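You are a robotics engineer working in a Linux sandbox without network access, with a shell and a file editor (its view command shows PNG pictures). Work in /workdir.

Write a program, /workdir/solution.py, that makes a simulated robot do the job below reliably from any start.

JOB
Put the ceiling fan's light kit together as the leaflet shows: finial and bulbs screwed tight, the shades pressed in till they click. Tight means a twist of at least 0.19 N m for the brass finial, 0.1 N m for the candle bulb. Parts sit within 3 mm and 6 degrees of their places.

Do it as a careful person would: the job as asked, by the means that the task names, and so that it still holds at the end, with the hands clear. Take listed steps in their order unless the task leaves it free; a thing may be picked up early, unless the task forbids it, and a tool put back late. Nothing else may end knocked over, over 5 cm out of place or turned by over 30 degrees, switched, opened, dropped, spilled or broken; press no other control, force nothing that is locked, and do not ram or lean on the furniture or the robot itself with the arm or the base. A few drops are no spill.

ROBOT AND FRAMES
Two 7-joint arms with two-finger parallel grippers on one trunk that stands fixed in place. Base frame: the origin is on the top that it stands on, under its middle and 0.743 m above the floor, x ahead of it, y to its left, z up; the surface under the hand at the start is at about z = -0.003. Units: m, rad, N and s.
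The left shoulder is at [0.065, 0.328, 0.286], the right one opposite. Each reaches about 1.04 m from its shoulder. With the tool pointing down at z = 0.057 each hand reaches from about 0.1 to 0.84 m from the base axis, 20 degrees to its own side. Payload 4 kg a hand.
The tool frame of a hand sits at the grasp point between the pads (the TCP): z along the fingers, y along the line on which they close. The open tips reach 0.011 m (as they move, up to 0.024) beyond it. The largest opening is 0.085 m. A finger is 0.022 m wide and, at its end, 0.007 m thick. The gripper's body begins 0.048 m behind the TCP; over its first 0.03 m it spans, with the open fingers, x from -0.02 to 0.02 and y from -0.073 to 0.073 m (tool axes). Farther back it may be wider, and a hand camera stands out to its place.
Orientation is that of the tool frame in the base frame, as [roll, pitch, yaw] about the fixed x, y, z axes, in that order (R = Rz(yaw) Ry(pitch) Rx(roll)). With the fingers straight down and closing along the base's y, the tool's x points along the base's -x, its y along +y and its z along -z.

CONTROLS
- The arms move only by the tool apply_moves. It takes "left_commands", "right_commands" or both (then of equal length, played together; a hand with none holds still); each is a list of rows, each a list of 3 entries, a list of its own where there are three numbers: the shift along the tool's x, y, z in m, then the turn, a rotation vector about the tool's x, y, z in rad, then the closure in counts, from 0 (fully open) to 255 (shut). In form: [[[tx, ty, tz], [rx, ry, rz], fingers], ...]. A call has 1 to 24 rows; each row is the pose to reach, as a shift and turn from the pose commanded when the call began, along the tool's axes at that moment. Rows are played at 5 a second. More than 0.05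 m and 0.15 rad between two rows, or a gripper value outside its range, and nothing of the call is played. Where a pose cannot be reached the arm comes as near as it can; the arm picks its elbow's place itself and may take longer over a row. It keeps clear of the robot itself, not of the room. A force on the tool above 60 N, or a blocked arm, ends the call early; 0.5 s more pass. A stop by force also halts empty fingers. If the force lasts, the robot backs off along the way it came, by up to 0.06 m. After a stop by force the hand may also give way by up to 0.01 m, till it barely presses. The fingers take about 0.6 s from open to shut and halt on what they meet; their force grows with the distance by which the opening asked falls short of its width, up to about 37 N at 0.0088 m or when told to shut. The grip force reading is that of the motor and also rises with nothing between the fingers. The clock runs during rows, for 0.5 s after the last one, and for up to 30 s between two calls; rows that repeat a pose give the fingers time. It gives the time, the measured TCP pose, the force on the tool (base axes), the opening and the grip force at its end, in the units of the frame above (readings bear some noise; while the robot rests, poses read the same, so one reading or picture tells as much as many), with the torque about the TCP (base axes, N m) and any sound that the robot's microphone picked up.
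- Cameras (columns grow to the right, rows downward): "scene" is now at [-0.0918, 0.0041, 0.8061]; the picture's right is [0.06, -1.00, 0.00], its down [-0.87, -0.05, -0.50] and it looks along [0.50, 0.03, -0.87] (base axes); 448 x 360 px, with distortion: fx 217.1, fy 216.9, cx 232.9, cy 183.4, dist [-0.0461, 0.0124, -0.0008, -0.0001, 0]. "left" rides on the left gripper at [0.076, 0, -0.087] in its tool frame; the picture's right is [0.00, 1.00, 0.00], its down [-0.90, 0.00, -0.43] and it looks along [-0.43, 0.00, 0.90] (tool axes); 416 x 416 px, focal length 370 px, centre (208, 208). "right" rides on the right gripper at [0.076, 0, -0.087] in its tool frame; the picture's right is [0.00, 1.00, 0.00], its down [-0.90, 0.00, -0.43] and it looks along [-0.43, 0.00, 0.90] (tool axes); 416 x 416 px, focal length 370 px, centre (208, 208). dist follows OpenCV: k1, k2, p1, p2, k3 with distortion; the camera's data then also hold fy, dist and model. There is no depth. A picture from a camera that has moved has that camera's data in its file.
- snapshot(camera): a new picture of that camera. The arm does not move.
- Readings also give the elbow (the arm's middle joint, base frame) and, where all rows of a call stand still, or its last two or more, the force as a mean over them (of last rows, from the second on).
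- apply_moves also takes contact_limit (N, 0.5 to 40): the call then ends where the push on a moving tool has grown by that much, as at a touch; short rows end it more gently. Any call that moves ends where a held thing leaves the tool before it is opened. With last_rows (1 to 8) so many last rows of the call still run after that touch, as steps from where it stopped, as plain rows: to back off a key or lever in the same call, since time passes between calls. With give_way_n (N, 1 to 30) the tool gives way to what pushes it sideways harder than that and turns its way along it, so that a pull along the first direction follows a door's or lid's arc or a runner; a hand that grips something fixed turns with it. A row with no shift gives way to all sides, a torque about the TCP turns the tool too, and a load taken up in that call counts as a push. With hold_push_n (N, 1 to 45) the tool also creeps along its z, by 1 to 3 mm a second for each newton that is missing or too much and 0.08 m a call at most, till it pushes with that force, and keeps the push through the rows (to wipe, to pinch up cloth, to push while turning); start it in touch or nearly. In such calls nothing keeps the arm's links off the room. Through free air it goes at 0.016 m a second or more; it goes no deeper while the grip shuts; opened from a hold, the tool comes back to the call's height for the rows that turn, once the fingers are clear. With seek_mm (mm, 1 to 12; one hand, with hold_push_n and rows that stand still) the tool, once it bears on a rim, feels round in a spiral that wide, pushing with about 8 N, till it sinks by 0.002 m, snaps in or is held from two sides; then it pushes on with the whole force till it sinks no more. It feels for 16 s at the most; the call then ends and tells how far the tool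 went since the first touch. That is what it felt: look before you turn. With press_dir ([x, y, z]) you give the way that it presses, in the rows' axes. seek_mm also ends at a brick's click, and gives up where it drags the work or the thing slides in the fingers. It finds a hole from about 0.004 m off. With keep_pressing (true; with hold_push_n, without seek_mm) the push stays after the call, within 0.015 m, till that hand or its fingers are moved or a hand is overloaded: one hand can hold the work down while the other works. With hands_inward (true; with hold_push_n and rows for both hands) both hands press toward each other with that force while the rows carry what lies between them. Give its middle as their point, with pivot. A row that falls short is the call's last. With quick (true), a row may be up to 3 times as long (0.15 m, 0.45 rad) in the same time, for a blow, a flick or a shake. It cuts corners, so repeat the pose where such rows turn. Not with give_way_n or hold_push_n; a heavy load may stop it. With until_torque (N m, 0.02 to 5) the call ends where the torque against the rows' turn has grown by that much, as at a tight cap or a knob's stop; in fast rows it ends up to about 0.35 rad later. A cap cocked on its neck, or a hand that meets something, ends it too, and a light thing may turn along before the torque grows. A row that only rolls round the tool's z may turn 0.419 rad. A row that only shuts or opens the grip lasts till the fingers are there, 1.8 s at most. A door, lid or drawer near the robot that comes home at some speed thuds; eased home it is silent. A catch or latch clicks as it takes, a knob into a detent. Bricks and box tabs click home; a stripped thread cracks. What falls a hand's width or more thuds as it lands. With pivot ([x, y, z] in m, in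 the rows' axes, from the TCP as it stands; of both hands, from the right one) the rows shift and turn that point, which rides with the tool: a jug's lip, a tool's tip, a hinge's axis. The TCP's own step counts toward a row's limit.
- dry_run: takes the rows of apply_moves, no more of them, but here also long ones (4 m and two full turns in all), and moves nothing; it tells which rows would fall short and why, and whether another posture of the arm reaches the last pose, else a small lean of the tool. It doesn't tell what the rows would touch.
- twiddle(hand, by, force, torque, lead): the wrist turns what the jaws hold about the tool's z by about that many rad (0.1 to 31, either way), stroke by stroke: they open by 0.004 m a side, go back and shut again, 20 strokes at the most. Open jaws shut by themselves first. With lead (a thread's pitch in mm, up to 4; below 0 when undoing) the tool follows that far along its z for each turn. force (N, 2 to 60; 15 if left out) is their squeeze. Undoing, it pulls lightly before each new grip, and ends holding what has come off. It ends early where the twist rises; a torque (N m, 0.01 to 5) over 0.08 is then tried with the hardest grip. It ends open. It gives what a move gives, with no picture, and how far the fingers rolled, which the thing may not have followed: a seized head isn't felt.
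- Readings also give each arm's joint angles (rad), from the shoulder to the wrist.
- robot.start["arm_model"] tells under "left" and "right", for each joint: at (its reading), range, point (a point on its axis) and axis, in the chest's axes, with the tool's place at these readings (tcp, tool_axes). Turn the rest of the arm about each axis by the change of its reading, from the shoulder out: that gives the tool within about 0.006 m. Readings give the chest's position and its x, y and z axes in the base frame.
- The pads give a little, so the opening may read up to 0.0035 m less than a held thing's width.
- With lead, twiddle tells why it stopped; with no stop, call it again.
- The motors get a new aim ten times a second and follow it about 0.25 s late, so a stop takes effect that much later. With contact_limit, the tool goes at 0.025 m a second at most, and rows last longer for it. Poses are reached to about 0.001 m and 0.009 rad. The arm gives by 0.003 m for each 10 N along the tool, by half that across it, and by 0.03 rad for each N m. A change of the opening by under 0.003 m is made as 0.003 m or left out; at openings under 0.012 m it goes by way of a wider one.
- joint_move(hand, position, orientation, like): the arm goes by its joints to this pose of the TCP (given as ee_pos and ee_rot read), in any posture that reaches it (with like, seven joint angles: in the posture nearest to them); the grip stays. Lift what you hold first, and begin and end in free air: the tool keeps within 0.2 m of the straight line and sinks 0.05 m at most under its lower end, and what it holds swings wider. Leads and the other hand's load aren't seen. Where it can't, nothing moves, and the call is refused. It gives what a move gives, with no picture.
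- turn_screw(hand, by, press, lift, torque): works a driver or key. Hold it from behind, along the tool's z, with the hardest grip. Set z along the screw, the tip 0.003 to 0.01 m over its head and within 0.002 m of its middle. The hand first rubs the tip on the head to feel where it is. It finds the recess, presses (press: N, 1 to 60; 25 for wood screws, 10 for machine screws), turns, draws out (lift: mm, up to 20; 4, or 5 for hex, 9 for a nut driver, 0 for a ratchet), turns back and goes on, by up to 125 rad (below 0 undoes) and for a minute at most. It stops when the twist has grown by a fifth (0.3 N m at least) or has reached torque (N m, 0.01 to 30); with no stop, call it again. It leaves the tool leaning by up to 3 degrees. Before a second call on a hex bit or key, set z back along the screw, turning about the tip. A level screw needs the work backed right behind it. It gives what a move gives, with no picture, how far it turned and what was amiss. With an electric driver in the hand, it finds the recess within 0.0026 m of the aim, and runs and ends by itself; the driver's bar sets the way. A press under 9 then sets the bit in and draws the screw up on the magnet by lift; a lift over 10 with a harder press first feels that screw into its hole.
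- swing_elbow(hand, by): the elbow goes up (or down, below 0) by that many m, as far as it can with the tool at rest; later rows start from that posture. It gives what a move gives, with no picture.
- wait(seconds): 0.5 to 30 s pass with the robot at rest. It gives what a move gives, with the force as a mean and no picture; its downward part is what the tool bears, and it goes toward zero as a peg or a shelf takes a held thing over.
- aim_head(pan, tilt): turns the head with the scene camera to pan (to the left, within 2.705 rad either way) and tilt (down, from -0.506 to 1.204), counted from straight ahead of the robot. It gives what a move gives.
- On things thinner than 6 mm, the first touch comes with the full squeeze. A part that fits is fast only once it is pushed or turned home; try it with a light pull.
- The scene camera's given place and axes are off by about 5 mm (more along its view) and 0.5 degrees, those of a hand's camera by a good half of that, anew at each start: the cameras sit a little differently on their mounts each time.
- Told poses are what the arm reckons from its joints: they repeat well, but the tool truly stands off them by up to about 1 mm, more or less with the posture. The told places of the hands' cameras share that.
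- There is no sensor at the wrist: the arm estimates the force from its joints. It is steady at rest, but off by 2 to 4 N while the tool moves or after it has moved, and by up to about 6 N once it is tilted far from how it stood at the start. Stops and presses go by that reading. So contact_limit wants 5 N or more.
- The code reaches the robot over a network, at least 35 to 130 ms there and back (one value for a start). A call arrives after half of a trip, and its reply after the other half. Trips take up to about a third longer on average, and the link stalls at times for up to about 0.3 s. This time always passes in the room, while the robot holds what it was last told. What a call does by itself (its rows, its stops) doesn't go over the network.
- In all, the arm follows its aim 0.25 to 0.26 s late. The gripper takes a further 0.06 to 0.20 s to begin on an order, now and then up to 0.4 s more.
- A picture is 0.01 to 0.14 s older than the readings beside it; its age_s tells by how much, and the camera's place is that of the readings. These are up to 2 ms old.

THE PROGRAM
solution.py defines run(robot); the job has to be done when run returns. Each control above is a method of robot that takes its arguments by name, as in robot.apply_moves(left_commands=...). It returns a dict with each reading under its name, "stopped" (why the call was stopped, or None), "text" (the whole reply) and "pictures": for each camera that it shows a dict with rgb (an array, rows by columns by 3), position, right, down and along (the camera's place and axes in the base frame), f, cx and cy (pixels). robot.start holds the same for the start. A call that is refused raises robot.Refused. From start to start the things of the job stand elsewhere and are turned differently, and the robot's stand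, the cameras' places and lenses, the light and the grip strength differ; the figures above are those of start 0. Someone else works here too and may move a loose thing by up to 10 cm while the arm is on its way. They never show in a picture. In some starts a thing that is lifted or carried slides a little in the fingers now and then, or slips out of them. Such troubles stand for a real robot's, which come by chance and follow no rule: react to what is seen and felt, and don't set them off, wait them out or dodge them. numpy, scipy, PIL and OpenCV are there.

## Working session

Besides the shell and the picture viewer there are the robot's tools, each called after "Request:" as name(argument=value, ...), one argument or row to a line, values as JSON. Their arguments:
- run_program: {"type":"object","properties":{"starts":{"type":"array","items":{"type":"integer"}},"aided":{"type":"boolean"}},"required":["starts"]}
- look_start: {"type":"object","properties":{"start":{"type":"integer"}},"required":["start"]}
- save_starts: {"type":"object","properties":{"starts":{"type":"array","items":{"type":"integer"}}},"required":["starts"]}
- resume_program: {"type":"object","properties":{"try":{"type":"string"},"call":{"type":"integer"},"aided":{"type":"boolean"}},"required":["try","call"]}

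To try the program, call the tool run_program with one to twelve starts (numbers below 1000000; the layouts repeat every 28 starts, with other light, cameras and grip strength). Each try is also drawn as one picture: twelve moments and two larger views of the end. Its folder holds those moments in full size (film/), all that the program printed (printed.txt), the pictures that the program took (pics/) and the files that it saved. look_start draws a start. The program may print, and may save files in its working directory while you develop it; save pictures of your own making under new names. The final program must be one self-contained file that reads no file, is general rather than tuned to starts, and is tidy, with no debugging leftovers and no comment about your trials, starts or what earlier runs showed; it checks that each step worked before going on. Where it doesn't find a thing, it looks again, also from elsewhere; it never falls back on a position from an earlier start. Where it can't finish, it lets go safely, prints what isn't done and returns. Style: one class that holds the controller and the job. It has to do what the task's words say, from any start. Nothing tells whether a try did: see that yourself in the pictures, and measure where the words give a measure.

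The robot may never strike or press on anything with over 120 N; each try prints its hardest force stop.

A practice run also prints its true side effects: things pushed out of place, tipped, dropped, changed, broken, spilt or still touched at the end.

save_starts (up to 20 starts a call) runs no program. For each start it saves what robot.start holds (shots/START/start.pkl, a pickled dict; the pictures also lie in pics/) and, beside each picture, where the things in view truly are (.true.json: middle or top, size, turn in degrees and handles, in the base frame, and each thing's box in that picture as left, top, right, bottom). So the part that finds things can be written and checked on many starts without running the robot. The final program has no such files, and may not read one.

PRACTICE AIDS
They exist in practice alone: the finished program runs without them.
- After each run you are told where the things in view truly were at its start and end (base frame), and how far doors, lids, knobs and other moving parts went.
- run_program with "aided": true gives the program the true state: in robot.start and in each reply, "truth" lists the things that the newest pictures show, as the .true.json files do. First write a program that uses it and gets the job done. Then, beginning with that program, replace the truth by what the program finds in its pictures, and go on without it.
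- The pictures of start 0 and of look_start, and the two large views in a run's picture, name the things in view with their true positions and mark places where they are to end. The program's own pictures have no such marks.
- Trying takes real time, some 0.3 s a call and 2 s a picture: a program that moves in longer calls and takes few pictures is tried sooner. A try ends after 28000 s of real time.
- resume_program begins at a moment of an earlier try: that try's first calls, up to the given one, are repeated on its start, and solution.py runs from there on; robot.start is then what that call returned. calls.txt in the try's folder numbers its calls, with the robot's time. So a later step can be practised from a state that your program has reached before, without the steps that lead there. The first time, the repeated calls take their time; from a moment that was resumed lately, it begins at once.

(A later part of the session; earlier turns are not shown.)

```bash
cd /workdir && wc -l src/*.py && cat src/a_head.py src/b_arm.py
```

```text
  205 src/a_head.py
  215 src/b_arm.py
  268 src/c_see.py
  216 src/d_find.py
  480 src/e_job.py
 1384 total
"""Puts a ceiling fan's light kit together: cover, finial, four bulbs, four shades.

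Every part is a solid of revolution, and is found by matching its outline to the edges in
the hands' pictures. One hand fetches a part and sets it in while the other watches. Then
one hand holds the fitter while the other screws, or a hand presses till the click.
"""
import contextlib
import itertools
from types import SimpleNamespace as Record

import cv2
import numpy as np
from scipy.sparse.csgraph import dijkstra
from scipy.spatial.distance import cdist
from scipy.spatial.transform import Rotation

HANDS = ('left', 'right')
OTHER = {'left': 'right', 'right': 'left'}
UP = np.array([0.0, 0.0, 1.0])
DOWN_AXES = np.array([[0.0, 1, 0], [1, 0, 0], [0, 0, -1]])
NO_BALLS = np.zeros((0, 4))

# Sections as (radius, height) in mm for a kit of scale 1, from below outward, up and inward.
SECTION = {name: np.array(points) / 1000 for name, points in {
    'hub': [(0, 0), (66.1, 0), (66.1, 6.9), (51.7, 12), (51.7, 37.5), (44.4, 47.7), (4, 47.7), (4, 83.7),
            (0, 83.7)],
    'cup': [(0, 39), (26.2, 39), (26.2, 53.7), (23.9, 53.7), (22.2, 50.8), (22.2, 41), (10.8, 41),
            (10.8, 63.7), (5.9, 63.7), (5.9, 48), (0, 48)],
    'cover': [(5, 0), (35.9, 0), (35.9, 2.9), (33, 6), (16.9, 11), (16.9, 21.7), (5.2, 21.7), (5.2, 0)],
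    'finial': [(0, 13), (4.6, 13), (4.6, 0), (12.9, 0), (12.9, 21.3), (11.7, 26.9), (8.3, 31.9),
               (3.9, 34.9), (0, 34.9)],
    'bulb': [(0, 0), (5.4, 0), (5.4, 14.9), (8.8, 14.9), (14, 26.8), (15.6, 37), (16, 47.9), (15.3, 59.7),
             (10.8, 74.9), (3.7, 85.8), (0, 85.8)],
    'shade': [(18, 0), (21.2, 0), (21.2, 15.4), (28, 24.3), (33.9, 34.6), (36.9, 62.3), (43.4, 83.8),
              (39.6, 83.8), (34.5, 62), (31, 34), (17.8, 15), (17.8, 0)],
    'holder': [(6, 0), (13.5, 0), (13.5, 16.4), (6.1, 16.4), (6.1, 0)],
    'column': [(0, 0), (47, 0), (47, 170), (70, 230), (70, 330), (0, 330)],
    'mast': [(0, 0), (62, 0), (62, 25), (45, 30), (45, 250), (20, 900), (0, 900)],
}.items()}
CUP_CIRCLE = 0.0942
SHADE_MOUTH = 0.0396
HOLDERS = np.array([(x, y, 0.0057) for x in (-0.0365, 0.0365) for y in (-0.0605, 0.015)])
# The leaflet on its stand and the bulbs' board: the corners of the face, and the section across x.
FACE = {'leaflet': np.array([(-0.21, 0, 0.003), (0.21, 0, 0.003), (0.21, -0.148, 0.26), (-0.21, -0.148, 0.26)]),
        'board': np.array([(-1, -1, 1), (1, -1, 1), (1, 1, 1), (-1, 1, 1)]) * (0.08, 0.125, 0.006)}
PRISM = {'leaflet': np.array([(0, 0), (-0.152, 0.265), (-0.195, 0), (0, 0)]),
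         'board': np.array([(-1, -1), (1, -1), (1, 1), (-1, 1), (-1, -1)]) * (0.125, 0.006)}

# The leaflet's steps: each kind of part with its seats, the stud (None) or the cups.
SEATS = {'cover': [None], 'finial': [None], 'bulb': range(4), 'shade': range(4)}
# How high over the fitter's foot a part's lower end is: where it first may touch, on the
# seat's rim, dropped in, and home.
RISE = {'cover': Record(top=0.0837, rim=0.056, dropped=0.0477, home=0.0477),
        'finial': Record(top=0.0837, rim=0.0837, dropped=0.0788, home=0.0694),
        'bulb': Record(top=0.0637, rim=0.0637, dropped=0.0554, home=0.049),
        'shade': Record(top=0.135, rim=0.052, dropped=0.0432, home=0.0422)}
THREAD = {'finial': 0.0015, 'bulb': 0.0025}
# Ways to grip a part: where the pads meet it (radius, heights), how thick it is there, how its
# wall flares, how much wider the fingers come, and by how many degrees the hand leans off its axis.
LEANS = (0, 20, 35, 45, 55, 65, 75, 90, 105, 120, 135, 150)
GRIPS = {'cover': [Record(out=0, ups=[0.0175], width=0.0338, flare=0, slack=0.009, leans=(0, 15, 30, 45))],
         'finial': [Record(out=0, ups=[0.014], width=0.0258, flare=0, slack=0.006, leans=LEANS)],
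         'bulb': [Record(out=0, ups=[0.048, 0.04, 0.056], width=0.032, flare=0, slack=0.005, leans=LEANS)],
         'shade': [Record(out=0.0383, ups=[0.073], width=0.004, flare=0.245, slack=0.016, leans=range(-60, 61, 15)),
                   Record(out=0, ups=[0.052], width=0.073, flare=0, slack=0.008, leans=LEANS[4:])]}
# Places on a pad: across it, and back from the finger's tip.
PAD_SPOTS = np.array([(0, 0.005), (0, 0.0065), (0, 0.008), (0, 0.011), (0, 0.015), (0.003, 0.008),
                      (-0.003, 0.008), (0.0045, 0.0065), (-0.0045, 0.0065), (0.006, 0.005), (-0.006, 0.005)])

# How far a first guess may be off along and about a thing's own axes, in m and rad.
SPREAD = {'fitter': [0.01, 0.01, 0.001, 0, 0, 0.1], 'leaflet': [0.02, 0.02, 0.002, 0, 0, 0.1],
          'board': [0.01, 0.01, 0.001, 0, 0, 0.05], 'cover': [0.005, 0.005, 0.004, 0.05, 0.05, 0],
          'finial': [0.004, 0.004, 0.004, 0.2, 0.2, 0], 'bulb': [0.005, 0.005, 0.005, 0.2, 0.2, 0],
          'shade': [0.005, 0.005, 0.004, 0.1, 0.1, 0]}
# How far from a thing's middle its colour is taken, and the ranges of its share of blue and its lightness.
COLOUR = {'fitter': (0.025, (0, 0.6), (35, 255)), 'leaflet': (0.08, (0.55, 1), (35, 255)),
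          'board': (0.06, (0, 1), (0, 170)), 'cover': (0.022, (0, 0.55), (35, 255)),
          'finial': (0.008, (0, 0.55), (35, 255)), 'bulb': (0.007, (0.7, 1), (130, 255)),
          'shade': (0.02, (0, 0.5), (35, 255))}
# The share of an outline that must lie on edges: for a fit to need no bettering, for a thing
# to count as found, and for one to count as still there.
SURE, SEEN, FAINT = 0.62, 0.45, 0.35
# Where the cameras look: first over the whole work place, at these slopes, then more closely for the parts.
AHEAD = (0.5, 0.05, 0)
SURVEY = {'left': [(AHEAD, 1.25), ((0.5, -0.15, 0.1), 1.05)], 'right': [(AHEAD, 1.25)]}
SEARCH_SPOTS = np.array([(0.2, 0.2), (0.8, 0.2), (0.5, 0.05), (0.82, 0.38), (0.8, -0.1), (0.2, -0.1),
                         (0.42, 0.35), (0, 0.16), (0, -0.16)])

OPEN = 0.085  # the hand's largest opening
PADS = 48  # so many of a hand's balls stand for the fingers' ends
KNUCKLE = (0.019, 0.041)  # where a finger meets a shade's rim: out from the pad, back from the tip
ROOM = 0.025  # clearance that an arm keeps on its way
ALOFT = 0.27  # height that an arm keeps over ground that it has not seen
CEILING = 0.65  # height under which detours stay
BACK = 0.06  # distance from which a hand comes straight in, and to which it draws back
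CARRY = 0.165  # height at which a part's lower end is brought over the fitter
TOUCH = 7  # push that counts as a touch, N
HARDEST = 44  # push at which a shade that has not clicked is left off, N
TIGHT = 0.45  # torque read at the wrist at which a thread is tight, N m
STROKE = 5.0  # turn of the wrist between two grips, rad
ROLL = 0.015  # how far a lying bulb may roll by itself
TUCKED = np.array([0, -0.75, 0, 2.2, 0, 1.35, 0])  # a folded arm, which swings round in little room
JOINT_WEIGHTS = np.array([1, 1, 1, 0.7, 0.35, 0.4, 0.15])  # how much each joint's turn moves the hand
CAMERA_AT = np.array([0.076, 0, -0.087])
CAMERA_AXES = np.array([[0, -0.9026, -0.4305], [1, 0, 0], [0, -0.4305, 0.9026]])


def unit(v):
    return v / (np.linalg.norm(v, axis=-1, keepdims=True) + 1e-12)


def turn(vector):
    return Rotation.from_rotvec(vector).as_matrix()


def rotation_vector(matrix):
    return Rotation.from_matrix(matrix).as_rotvec()


def level(angle):
    return np.stack([np.cos(angle), np.sin(angle), np.zeros_like(angle, float)], -1)


def frame(z, x):
    """Axes with the given z, and with x as near to the given one as can be."""
    z = unit(z)
    x = unit(x - z * (z @ x))
    return np.column_stack([x, np.cross(z, x), z])


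def around(count):
    return np.arange(count) * 2 * np.pi / count


def spins(count):
    return turn(np.outer(around(count), UP))


def righting(axis):
    """The shortest turn that sets an axis upright."""
    return turn(unit(np.cross(axis, UP)) * np.arccos(np.clip(axis[2], -1, 1)))


def tilts(axis):
    """Turns that raise an axis a little, lower it, and set it end for end."""
    return np.outer([0.4, -0.4, np.pi], unit(np.cross(axis, UP)))


def beyond(polygon, x, y):
    """How far points lie outside a polygon; below zero inside. A side at x = 0 may be left out."""
    (x0, y0), (dx, dy) = polygon[:-1].T[..., None], np.diff(polygon, axis=0).T[..., None]
    x, y = x - x0, y - y0
    share = np.clip((x * dx + y * dy) / (dx * dx + dy * dy), 0, 1)
    crossings = np.sum(((y < 0) != (y < dy)) & ((x * dy < y * dx) == (dy > 0)), 0)
    return np.sqrt(np.min((x - share * dx) ** 2 + (y - share * dy) ** 2, 0)) * (1 - 2 * (crossings % 2))


def apart(balls, others):
    """How far each ball (x, y, z, radius) keeps clear of the other balls."""
    batches = np.array_split(balls.reshape(-1, 4), 1 + balls.size // 4000)
    gap = np.concatenate([(cdist(batch[:, :3], others[:, :3]) - others[:, 3]).min(1) for batch in batches])
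    return gap.reshape(balls.shape[:-1]) - balls[..., 3]


def tip_reach(width):
    """How far the finger tips reach beyond the TCP at this opening."""
    return np.sqrt(0.0571 ** 2 - (width / 2 - 0.0054) ** 2) - 0.0324


def hand_balls(width):
    """Balls (x, y, z, radius in the tool frame) that stand for a hand; the pads come first."""
    tip, half = tip_reach(width), width / 2
    balls = [(x, side * (half + 0.0035), tip - z, 0.0035) for side in (-1, 1)
             for x in (-0.008, 0, 0.008) for z in (0.003, 0.011, 0.019, 0.027, 0.035)]
    balls += [(x, side * (half + 0.01), tip - z, 0.0035) for side in (-1, 1)
              for x in (-0.005, 0, 0.005) for z in (0.009, 0.016, 0.023)]
    for side in (-1, 1):
        balls += [(0, side * (half + 0.011), tip - 0.036, 0.011),
                  (0, side * (half + 0.018), tip - 0.052, 0.017),
                  (0, side * (0.04 + width / 6), -0.068, 0.022)]
    return np.array(balls + [(0, 0, -0.076, 0.028), (0, 0, -0.11, 0.045), (0, 0, -0.16, 0.047),
                             (0.076, 0, -0.095, 0.033), (0.055, 0, -0.13, 0.03)])


class LightKit:
    """The controller and the job. A step that goes wrong raises RuntimeError and is tried anew."""

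    def __init__(self, robot):
        self.robot, self.now = robot, robot.start
        self.arms = {hand: self.stretched_arm(hand) for hand in HANDS}
        self.closure = {hand: 0 for hand in HANDS}
        self.held = {hand: None for hand in HANDS}
        self.claimed = {hand: NO_BALLS for hand in HANDS}
        self.trail = {hand: [] for hand in HANDS}
        self.mount = {hand: np.zeros(6) for hand in HANDS}
        self.scale, self.table, self.floor = 1.0, 0.0, ALOFT
        self.fixed = [self.thing('mast', np.zeros(3), np.eye(3))]
        self.fixed += [self.thing('column', arm.base * [1, 1, 0], np.eye(3)) for arm in self.arms.values()]
        self.fitter, self.leaflet, self.loose, self.mounted, self.done = None, None, [], {}, set()
        self.hints = []  # where things were last seen before they went missing
        self.phantoms = []  # where a closer look did not bear a thing out
        self.foiled = []  # where, and from which side, the fingers did not get round a part
        self.clicked, self.settled = False, False
        self.tries, self.vain_searches = 0, 0
        self.random = np.random.default_rng(0)

    # ------------------------------------------------------------------ readings and moves

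    def call(self, control, **arguments):
        """Runs a control, keeps its readings and listens for a click; tells why it was stopped, if it was."""
        self.now = getattr(self.robot, control)(**arguments)
        self.clicked |= any(word in str(self.now.get('heard')) for word in ('snap', 'click'))
        return self.now['stopped']

    def pose(self, hand):
        return np.array(self.now[hand + '_ee_pos']), Rotation.from_euler('xyz', self.now[hand + '_ee_rot']).as_matrix()

    def joints(self, hand):
        return np.array(self.now[hand + '_joint angles'])

    def opening(self, hand):
        return self.now[hand + '_gripper_width']

    def play(self, hand, shifts, twists, **limits):
        rows = [[shift.tolist(), twist.tolist(), self.closure[hand]] for shift, twist in zip(shifts, twists)]
        return self.call('apply_moves', **{hand + '_commands': rows}, **limits)

    def grip(self, hand, width):
        closure = int(np.clip(round(255 * (1 - width / OPEN)), 0, 255))
        if closure != self.closure[hand]:
            self.closure[hand] = closure
            self.play(hand, np.zeros((2, 3)), np.zeros((2, 3)))

    def move(self, hand, p, R, step=0.03, **limits):
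        """Takes the tool straight to a pose; with limits, tells whether they stopped it."""
        here, axes = self.pose(hand)
        shift, twist = axes.T @ (p - here), rotation_vector(axes.T @ R)
        count = int(np.clip(np.ceil(max(np.linalg.norm(shift) / step, np.linalg.norm(twist) / 0.12)), 1, 24))
        shares = np.arange(1, count + 1)[:, None] / count
        stopped = self.play(hand, shares * shift, shares * twist, **limits)
        self.check_grip(hand)
        if stopped and not limits:
            raise RuntimeError(f'the {hand} arm was stopped: {stopped}')
        return stopped

    def check_grip(self, hand):
        """Tells by the opening that a part is still held; a lost one is later sought near the hand."""
        part = self.held[hand]
        width = part.grip.width * self.scale if part else 0
        if part and not max(width - 0.007, 0.0015) < self.opening(hand) < width + 0.007:
            self.held[hand] = None
            self.hints.append(self.pose(hand)[0])
            raise RuntimeError(f'the {part.kind} is not between the fingers')

    # ------------------------------------------------------------------ the arms' geometry

    def stretched_arm(self, hand):
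        """An arm's joint axes and links with all its joints at zero, when it points straight up."""
        model = {key: np.array(value) for key, value in self.now['arm_model'][hand].items()}
        points = np.vstack([model['point'], model['tcp']])
        R, axes, links = np.eye(3), [], []
        for at, axis, link in zip(model['at'], model['axis'], np.diff(points, axis=0)):
            R = R @ turn(-at * axis)
            axes.append(np.round(R @ axis))
            links.append(R @ link)
        return Record(base=model['point'][0] + self.now['chest position'], axes=np.array(axes),
                      links=np.array(links), tool=R @ model['tool_axes'].T, ranges=model['range'])

    def links(self, hand, q):
        """For each posture, the places of the joints and the TCP, and the tool's axes."""
        arm = self.arms[hand]
        R, points = np.eye(3), [np.tile(arm.base, (len(q), 1))]
        for angles, axis, link in zip(q.T, arm.axes, arm.links):
            R = R @ turn(np.outer(angles, axis))
            points.append(points[-1] + R @ link)
        return np.stack(points, 1), R @ arm.tool

    def postures(self, hand, p, R):
        """For each pose, the two postures with the elbow up: the wrist bent one way and the other."""
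        arm = self.arms[hand]
        neck, upper, fore, wrist = np.add.reduceat(arm.links[:, 2], [0, 1, 3, 5])
        x, y, z = (p - wrist * R[..., 2] - arm.base - neck * UP).T
        elbow = np.arccos(np.clip((x * x + y * y + z * z - upper ** 2 - fore ** 2) / (2 * upper * fore), -1, 1))
        swing = np.arctan2(y, x)
        lean = np.arctan2(np.hypot(x, y), z) - np.arctan2(fore * np.sin(elbow), upper + fore * np.cos(elbow))
        rest = turn(np.outer(-lean - elbow, [0, 1, 0])) @ turn(np.outer(-swing, UP)) @ R @ arm.tool.T
        return arm.axes.sum(1) * np.array([
            np.column_stack([swing, lean, 0 * x, elbow, np.arctan2(way * rest[:, 1, 2], way * rest[:, 0, 2]),
                             way * np.arccos(np.clip(rest[:, 2, 2], -1, 1)),
                             np.arctan2(way * rest[:, 2, 1], -way * rest[:, 2, 0])]) for way in (1, -1)])

    def leeway(self, hand, q):
        """How far each posture keeps from the joints' ends and from a stretched elbow."""
        low, high = self.arms[hand].ranges.T
        return np.minimum(np.minimum(q - low, high - q).min(-1), q[..., 3] - 0.25)

    def arm_balls(self, hand, q, width, load=None):
        """For each posture, balls that stand for the hand, what it holds and the arm."""
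        joints, R = self.links(hand, q)
        local = hand_balls(width)
        for section, p, axes in self.solids(load) if load else []:
            skin = (section[:, :1, None] * level(around(6)) + section[:, 1:, None] * UP).reshape(-1, 3)
            local = np.vstack([local, np.column_stack([p + skin @ axes.T, np.full(len(skin), 0.004)])])
        points, radii = [joints[:, 7:] + np.einsum('nij,bj->nbi', R, local[:, :3])], [local[:, 3]]
        for first, last, shares, sizes in ((1, 3, (0.42, 0.6, 0.8, 1), (0.06, 0.055, 0.07, 0.08)),
                                           (3, 5, (0.25, 0.5, 0.75, 1), (0.065, 0.05, 0.05, 0.065)),
                                           (5, 7, (0.17, 0.33), (0.055, 0.045))):
            points.append(joints[:, [first]] + np.array(shares)[:, None] * (joints[:, [last]] - joints[:, [first]]))
            radii.append(sizes)
        return np.dstack([np.hstack(points), np.tile(np.concatenate(radii), (len(q), 1))])

    def standing_balls(self, hand, load=None):
        return self.arm_balls(hand, self.joints(hand)[None], self.opening(hand), load)[0]

    def clearance(self, hand, q, width, load=None, alone=False):
        """For each posture, how far each ball keeps from the room, the things and, unless alone, the other arm."""
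        balls, joints = self.arm_balls(hand, q, width, load), self.links(hand, q)[0]
        ground = np.interp(balls[..., 1], [-0.36, -0.28, 0.55, 0.7], [ALOFT, self.floor, self.floor, ALOFT])
        gap = np.minimum(self.gaps(balls, self.things()), balls[..., 2] - balls[..., 3] - ground)
        upper_arm = np.linspace(joints[:, 1], joints[:, 3], 6, axis=1)
        gap[:, -1] = np.minimum(gap[:, -1], np.linalg.norm(upper_arm - joints[:, 7:], axis=2).min(1) - 0.135)
        if not alone:
            other = np.vstack([self.standing_balls(OTHER[hand], self.held[OTHER[hand]]), self.claimed[OTHER[hand]]])
            gap = np.minimum(gap, apart(balls, other) - 0.01)
        return gap

    def stances(self, hand, stops, R, width, alone=True, overlap=0.0):
        """Rates tool axes with which the hand is to pass straight through some stops.

        Gives for each the posture at its first stop, and its merit: 0 at best, and minus
        infinity where it can't be done. The pads may seem to overlap things by that much.
        """
        q = np.array([self.postures(hand, np.broadcast_to(p, (len(R), 3)), R) for p in stops])
        leeway = self.leeway(hand, q).min(0)
        able = (leeway > 0.12) & (np.ptp(q, axis=0).max(-1) < 1.2)
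        merit = np.full(able.shape, -np.inf)
        if able.any():
            gap = np.min([self.clearance(hand, at[able], width, alone=alone) for at in q], 0)
            clear = (gap[:, :PADS].min(1) > -overlap) & (gap[:, PADS:].min(1) > 0.001)
            merit[able] = np.where(clear, 100 * (gap[:, PADS + 7:].min(1) - ROOM), -np.inf)
        merit -= 5 * np.maximum(0.5 - leeway, 0) + 10 * np.maximum(0.4 - np.abs(q[..., 5]).min(0), 0)
        merit -= 0.5 * np.linalg.norm((q[0] - self.joints(hand)) * JOINT_WEIGHTS, axis=-1)
        behind_mast = -np.sign(self.arms[hand].base[1]) * self.arms[hand].axes[0, 2] * q[0, ..., 0] > 1.75
        merit -= 20 * behind_mast
        return q[0][merit.argmax(0), np.arange(len(R))], merit.max(0)

    # ------------------------------------------------------------------ ways through the air

    def route(self, hand, goal, room):
        """Postures through which the arm gets to the goal with that much room to spare, if any."""
        def gaps(q):
            return np.minimum(self.clearance(hand, q, self.opening(hand), self.held[hand]).min(1), room)

        def passable(one, two):
            count = 3 + int(np.abs((nodes[one] - nodes[two]) * JOINT_WEIGHTS).sum() / 0.04)
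            gap = gaps(np.linspace(nodes[one], nodes[two], count))
            return gap.min() > min(gap[0], gap[-1]) - 0.004

        ends = np.array([self.joints(hand), goal])
        joints, R = self.links(hand, ends)
        vias = [self.postures(hand, joints[:, 7] + lift * UP - back * R[..., 2], R).reshape(-1, 7)
                for lift, back in ((0.05, 0), (0.12, 0), (0.22, 0), (0.03, 0.07), (0.1, 0.1))]
        vias.append(np.linspace(*ends, 150) + self.random.normal(size=(150, 7)) * [0.4, 0.35, 0, 0.35, 0.5, 0.5, 0.7])
        vias.append(ends * [1, 0, 0, 0, 0, 0, 1] + TUCKED * self.arms[hand].axes.sum(1))
        vias = np.vstack(vias + self.trail[hand][-12:])
        vias = vias[(self.leeway(hand, vias) > 0.1) & (self.links(hand, vias)[0][:, 7, 2] < CEILING)]
        nodes = np.vstack([ends, vias[gaps(vias) > room - 0.004]])
        costs, passed = cdist(nodes * JOINT_WEIGHTS, nodes * JOINT_WEIGHTS) + 0.2, set()
        for _ in range(600):
            lengths, onward = dijkstra(costs, indices=1, return_predecessors=True)
            if np.isinf(lengths[0]):
                break
            path = [0]
            while path[-1] != 1 and ((path[-1], onward[path[-1]]) in passed or passable(path[-1], onward[path[-1]])):
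                passed.add((path[-1], onward[path[-1]]))
                path.append(onward[path[-1]])
            if path[-1] == 1:
                return list(nodes[path[1:]])
            costs[path[-1], onward[path[-1]]] = costs[onward[path[-1]], path[-1]] = np.inf
        return []

    def swing(self, hand, goal, halvings=3):
        """Moves the joints evenly to a posture, in legs on which the tool goes nearly straight.

        Tells whether the robot would go that way.
        """
        q = np.linspace(self.joints(hand), goal, 9)
        joints, R = self.links(hand, q)
        tcp = joints[:, 7]
        sinks = min(tcp[0, 2], tcp[-1, 2]) - tcp[:, 2].min()
        strays = np.linalg.norm(tcp - np.linspace(tcp[0], tcp[-1], 9), axis=1).max()
        if not halvings or sinks < 0.035 and strays < 0.15:
            with contextlib.suppress(self.robot.Refused):
                stopped = self.call('joint_move', hand=hand, position=tcp[-1].tolist(), like=goal.tolist(),
                                    orientation=Rotation.from_matrix(R[-1]).as_euler('xyz').tolist())
                self.check_grip(hand)
                if stopped:
                    raise RuntimeError(f'the {hand} arm was stopped: {stopped}')
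                return True
        return halvings > 0 and self.swing(hand, q[4], halvings - 1) and self.swing(hand, goal, halvings - 1)

    def travel(self, hand, goals, merits=(0.0,)):
        """Goes to the best of the postures to which there is a way, and tells which that is."""
        for room in np.linspace(ROOM, ROOM / 2, 6) if np.isfinite(merits).any() else []:
            choice = int(np.argmax(merits))
            way = self.route(hand, goals[choice], room)
            self.trail[hand] += way
            if way and all(self.swing(hand, posture) for posture in way):
                return choice
            merits = merits - 8 * np.exp(-4 * np.sum(((goals - goals[choice]) * JOINT_WEIGHTS) ** 2, 1))
        raise RuntimeError(f'there is no clear way for the {hand} arm')

    def park(self, hand):
        """Takes an arm up and out to its own side."""
        arm = self.arms[hand]
        rest = np.array([0.55 * np.sign(arm.base[1]), -0.1, 0, 1.5, 0, 1.6, 0]) * arm.axes.sum(1)
        rest[6] = np.clip(self.joints(hand)[6], -2, 2)
        self.claimed[hand] = NO_BALLS
        if np.abs(self.joints(hand) - rest).max() > 0.2:
            self.travel(hand, rest[None])
```

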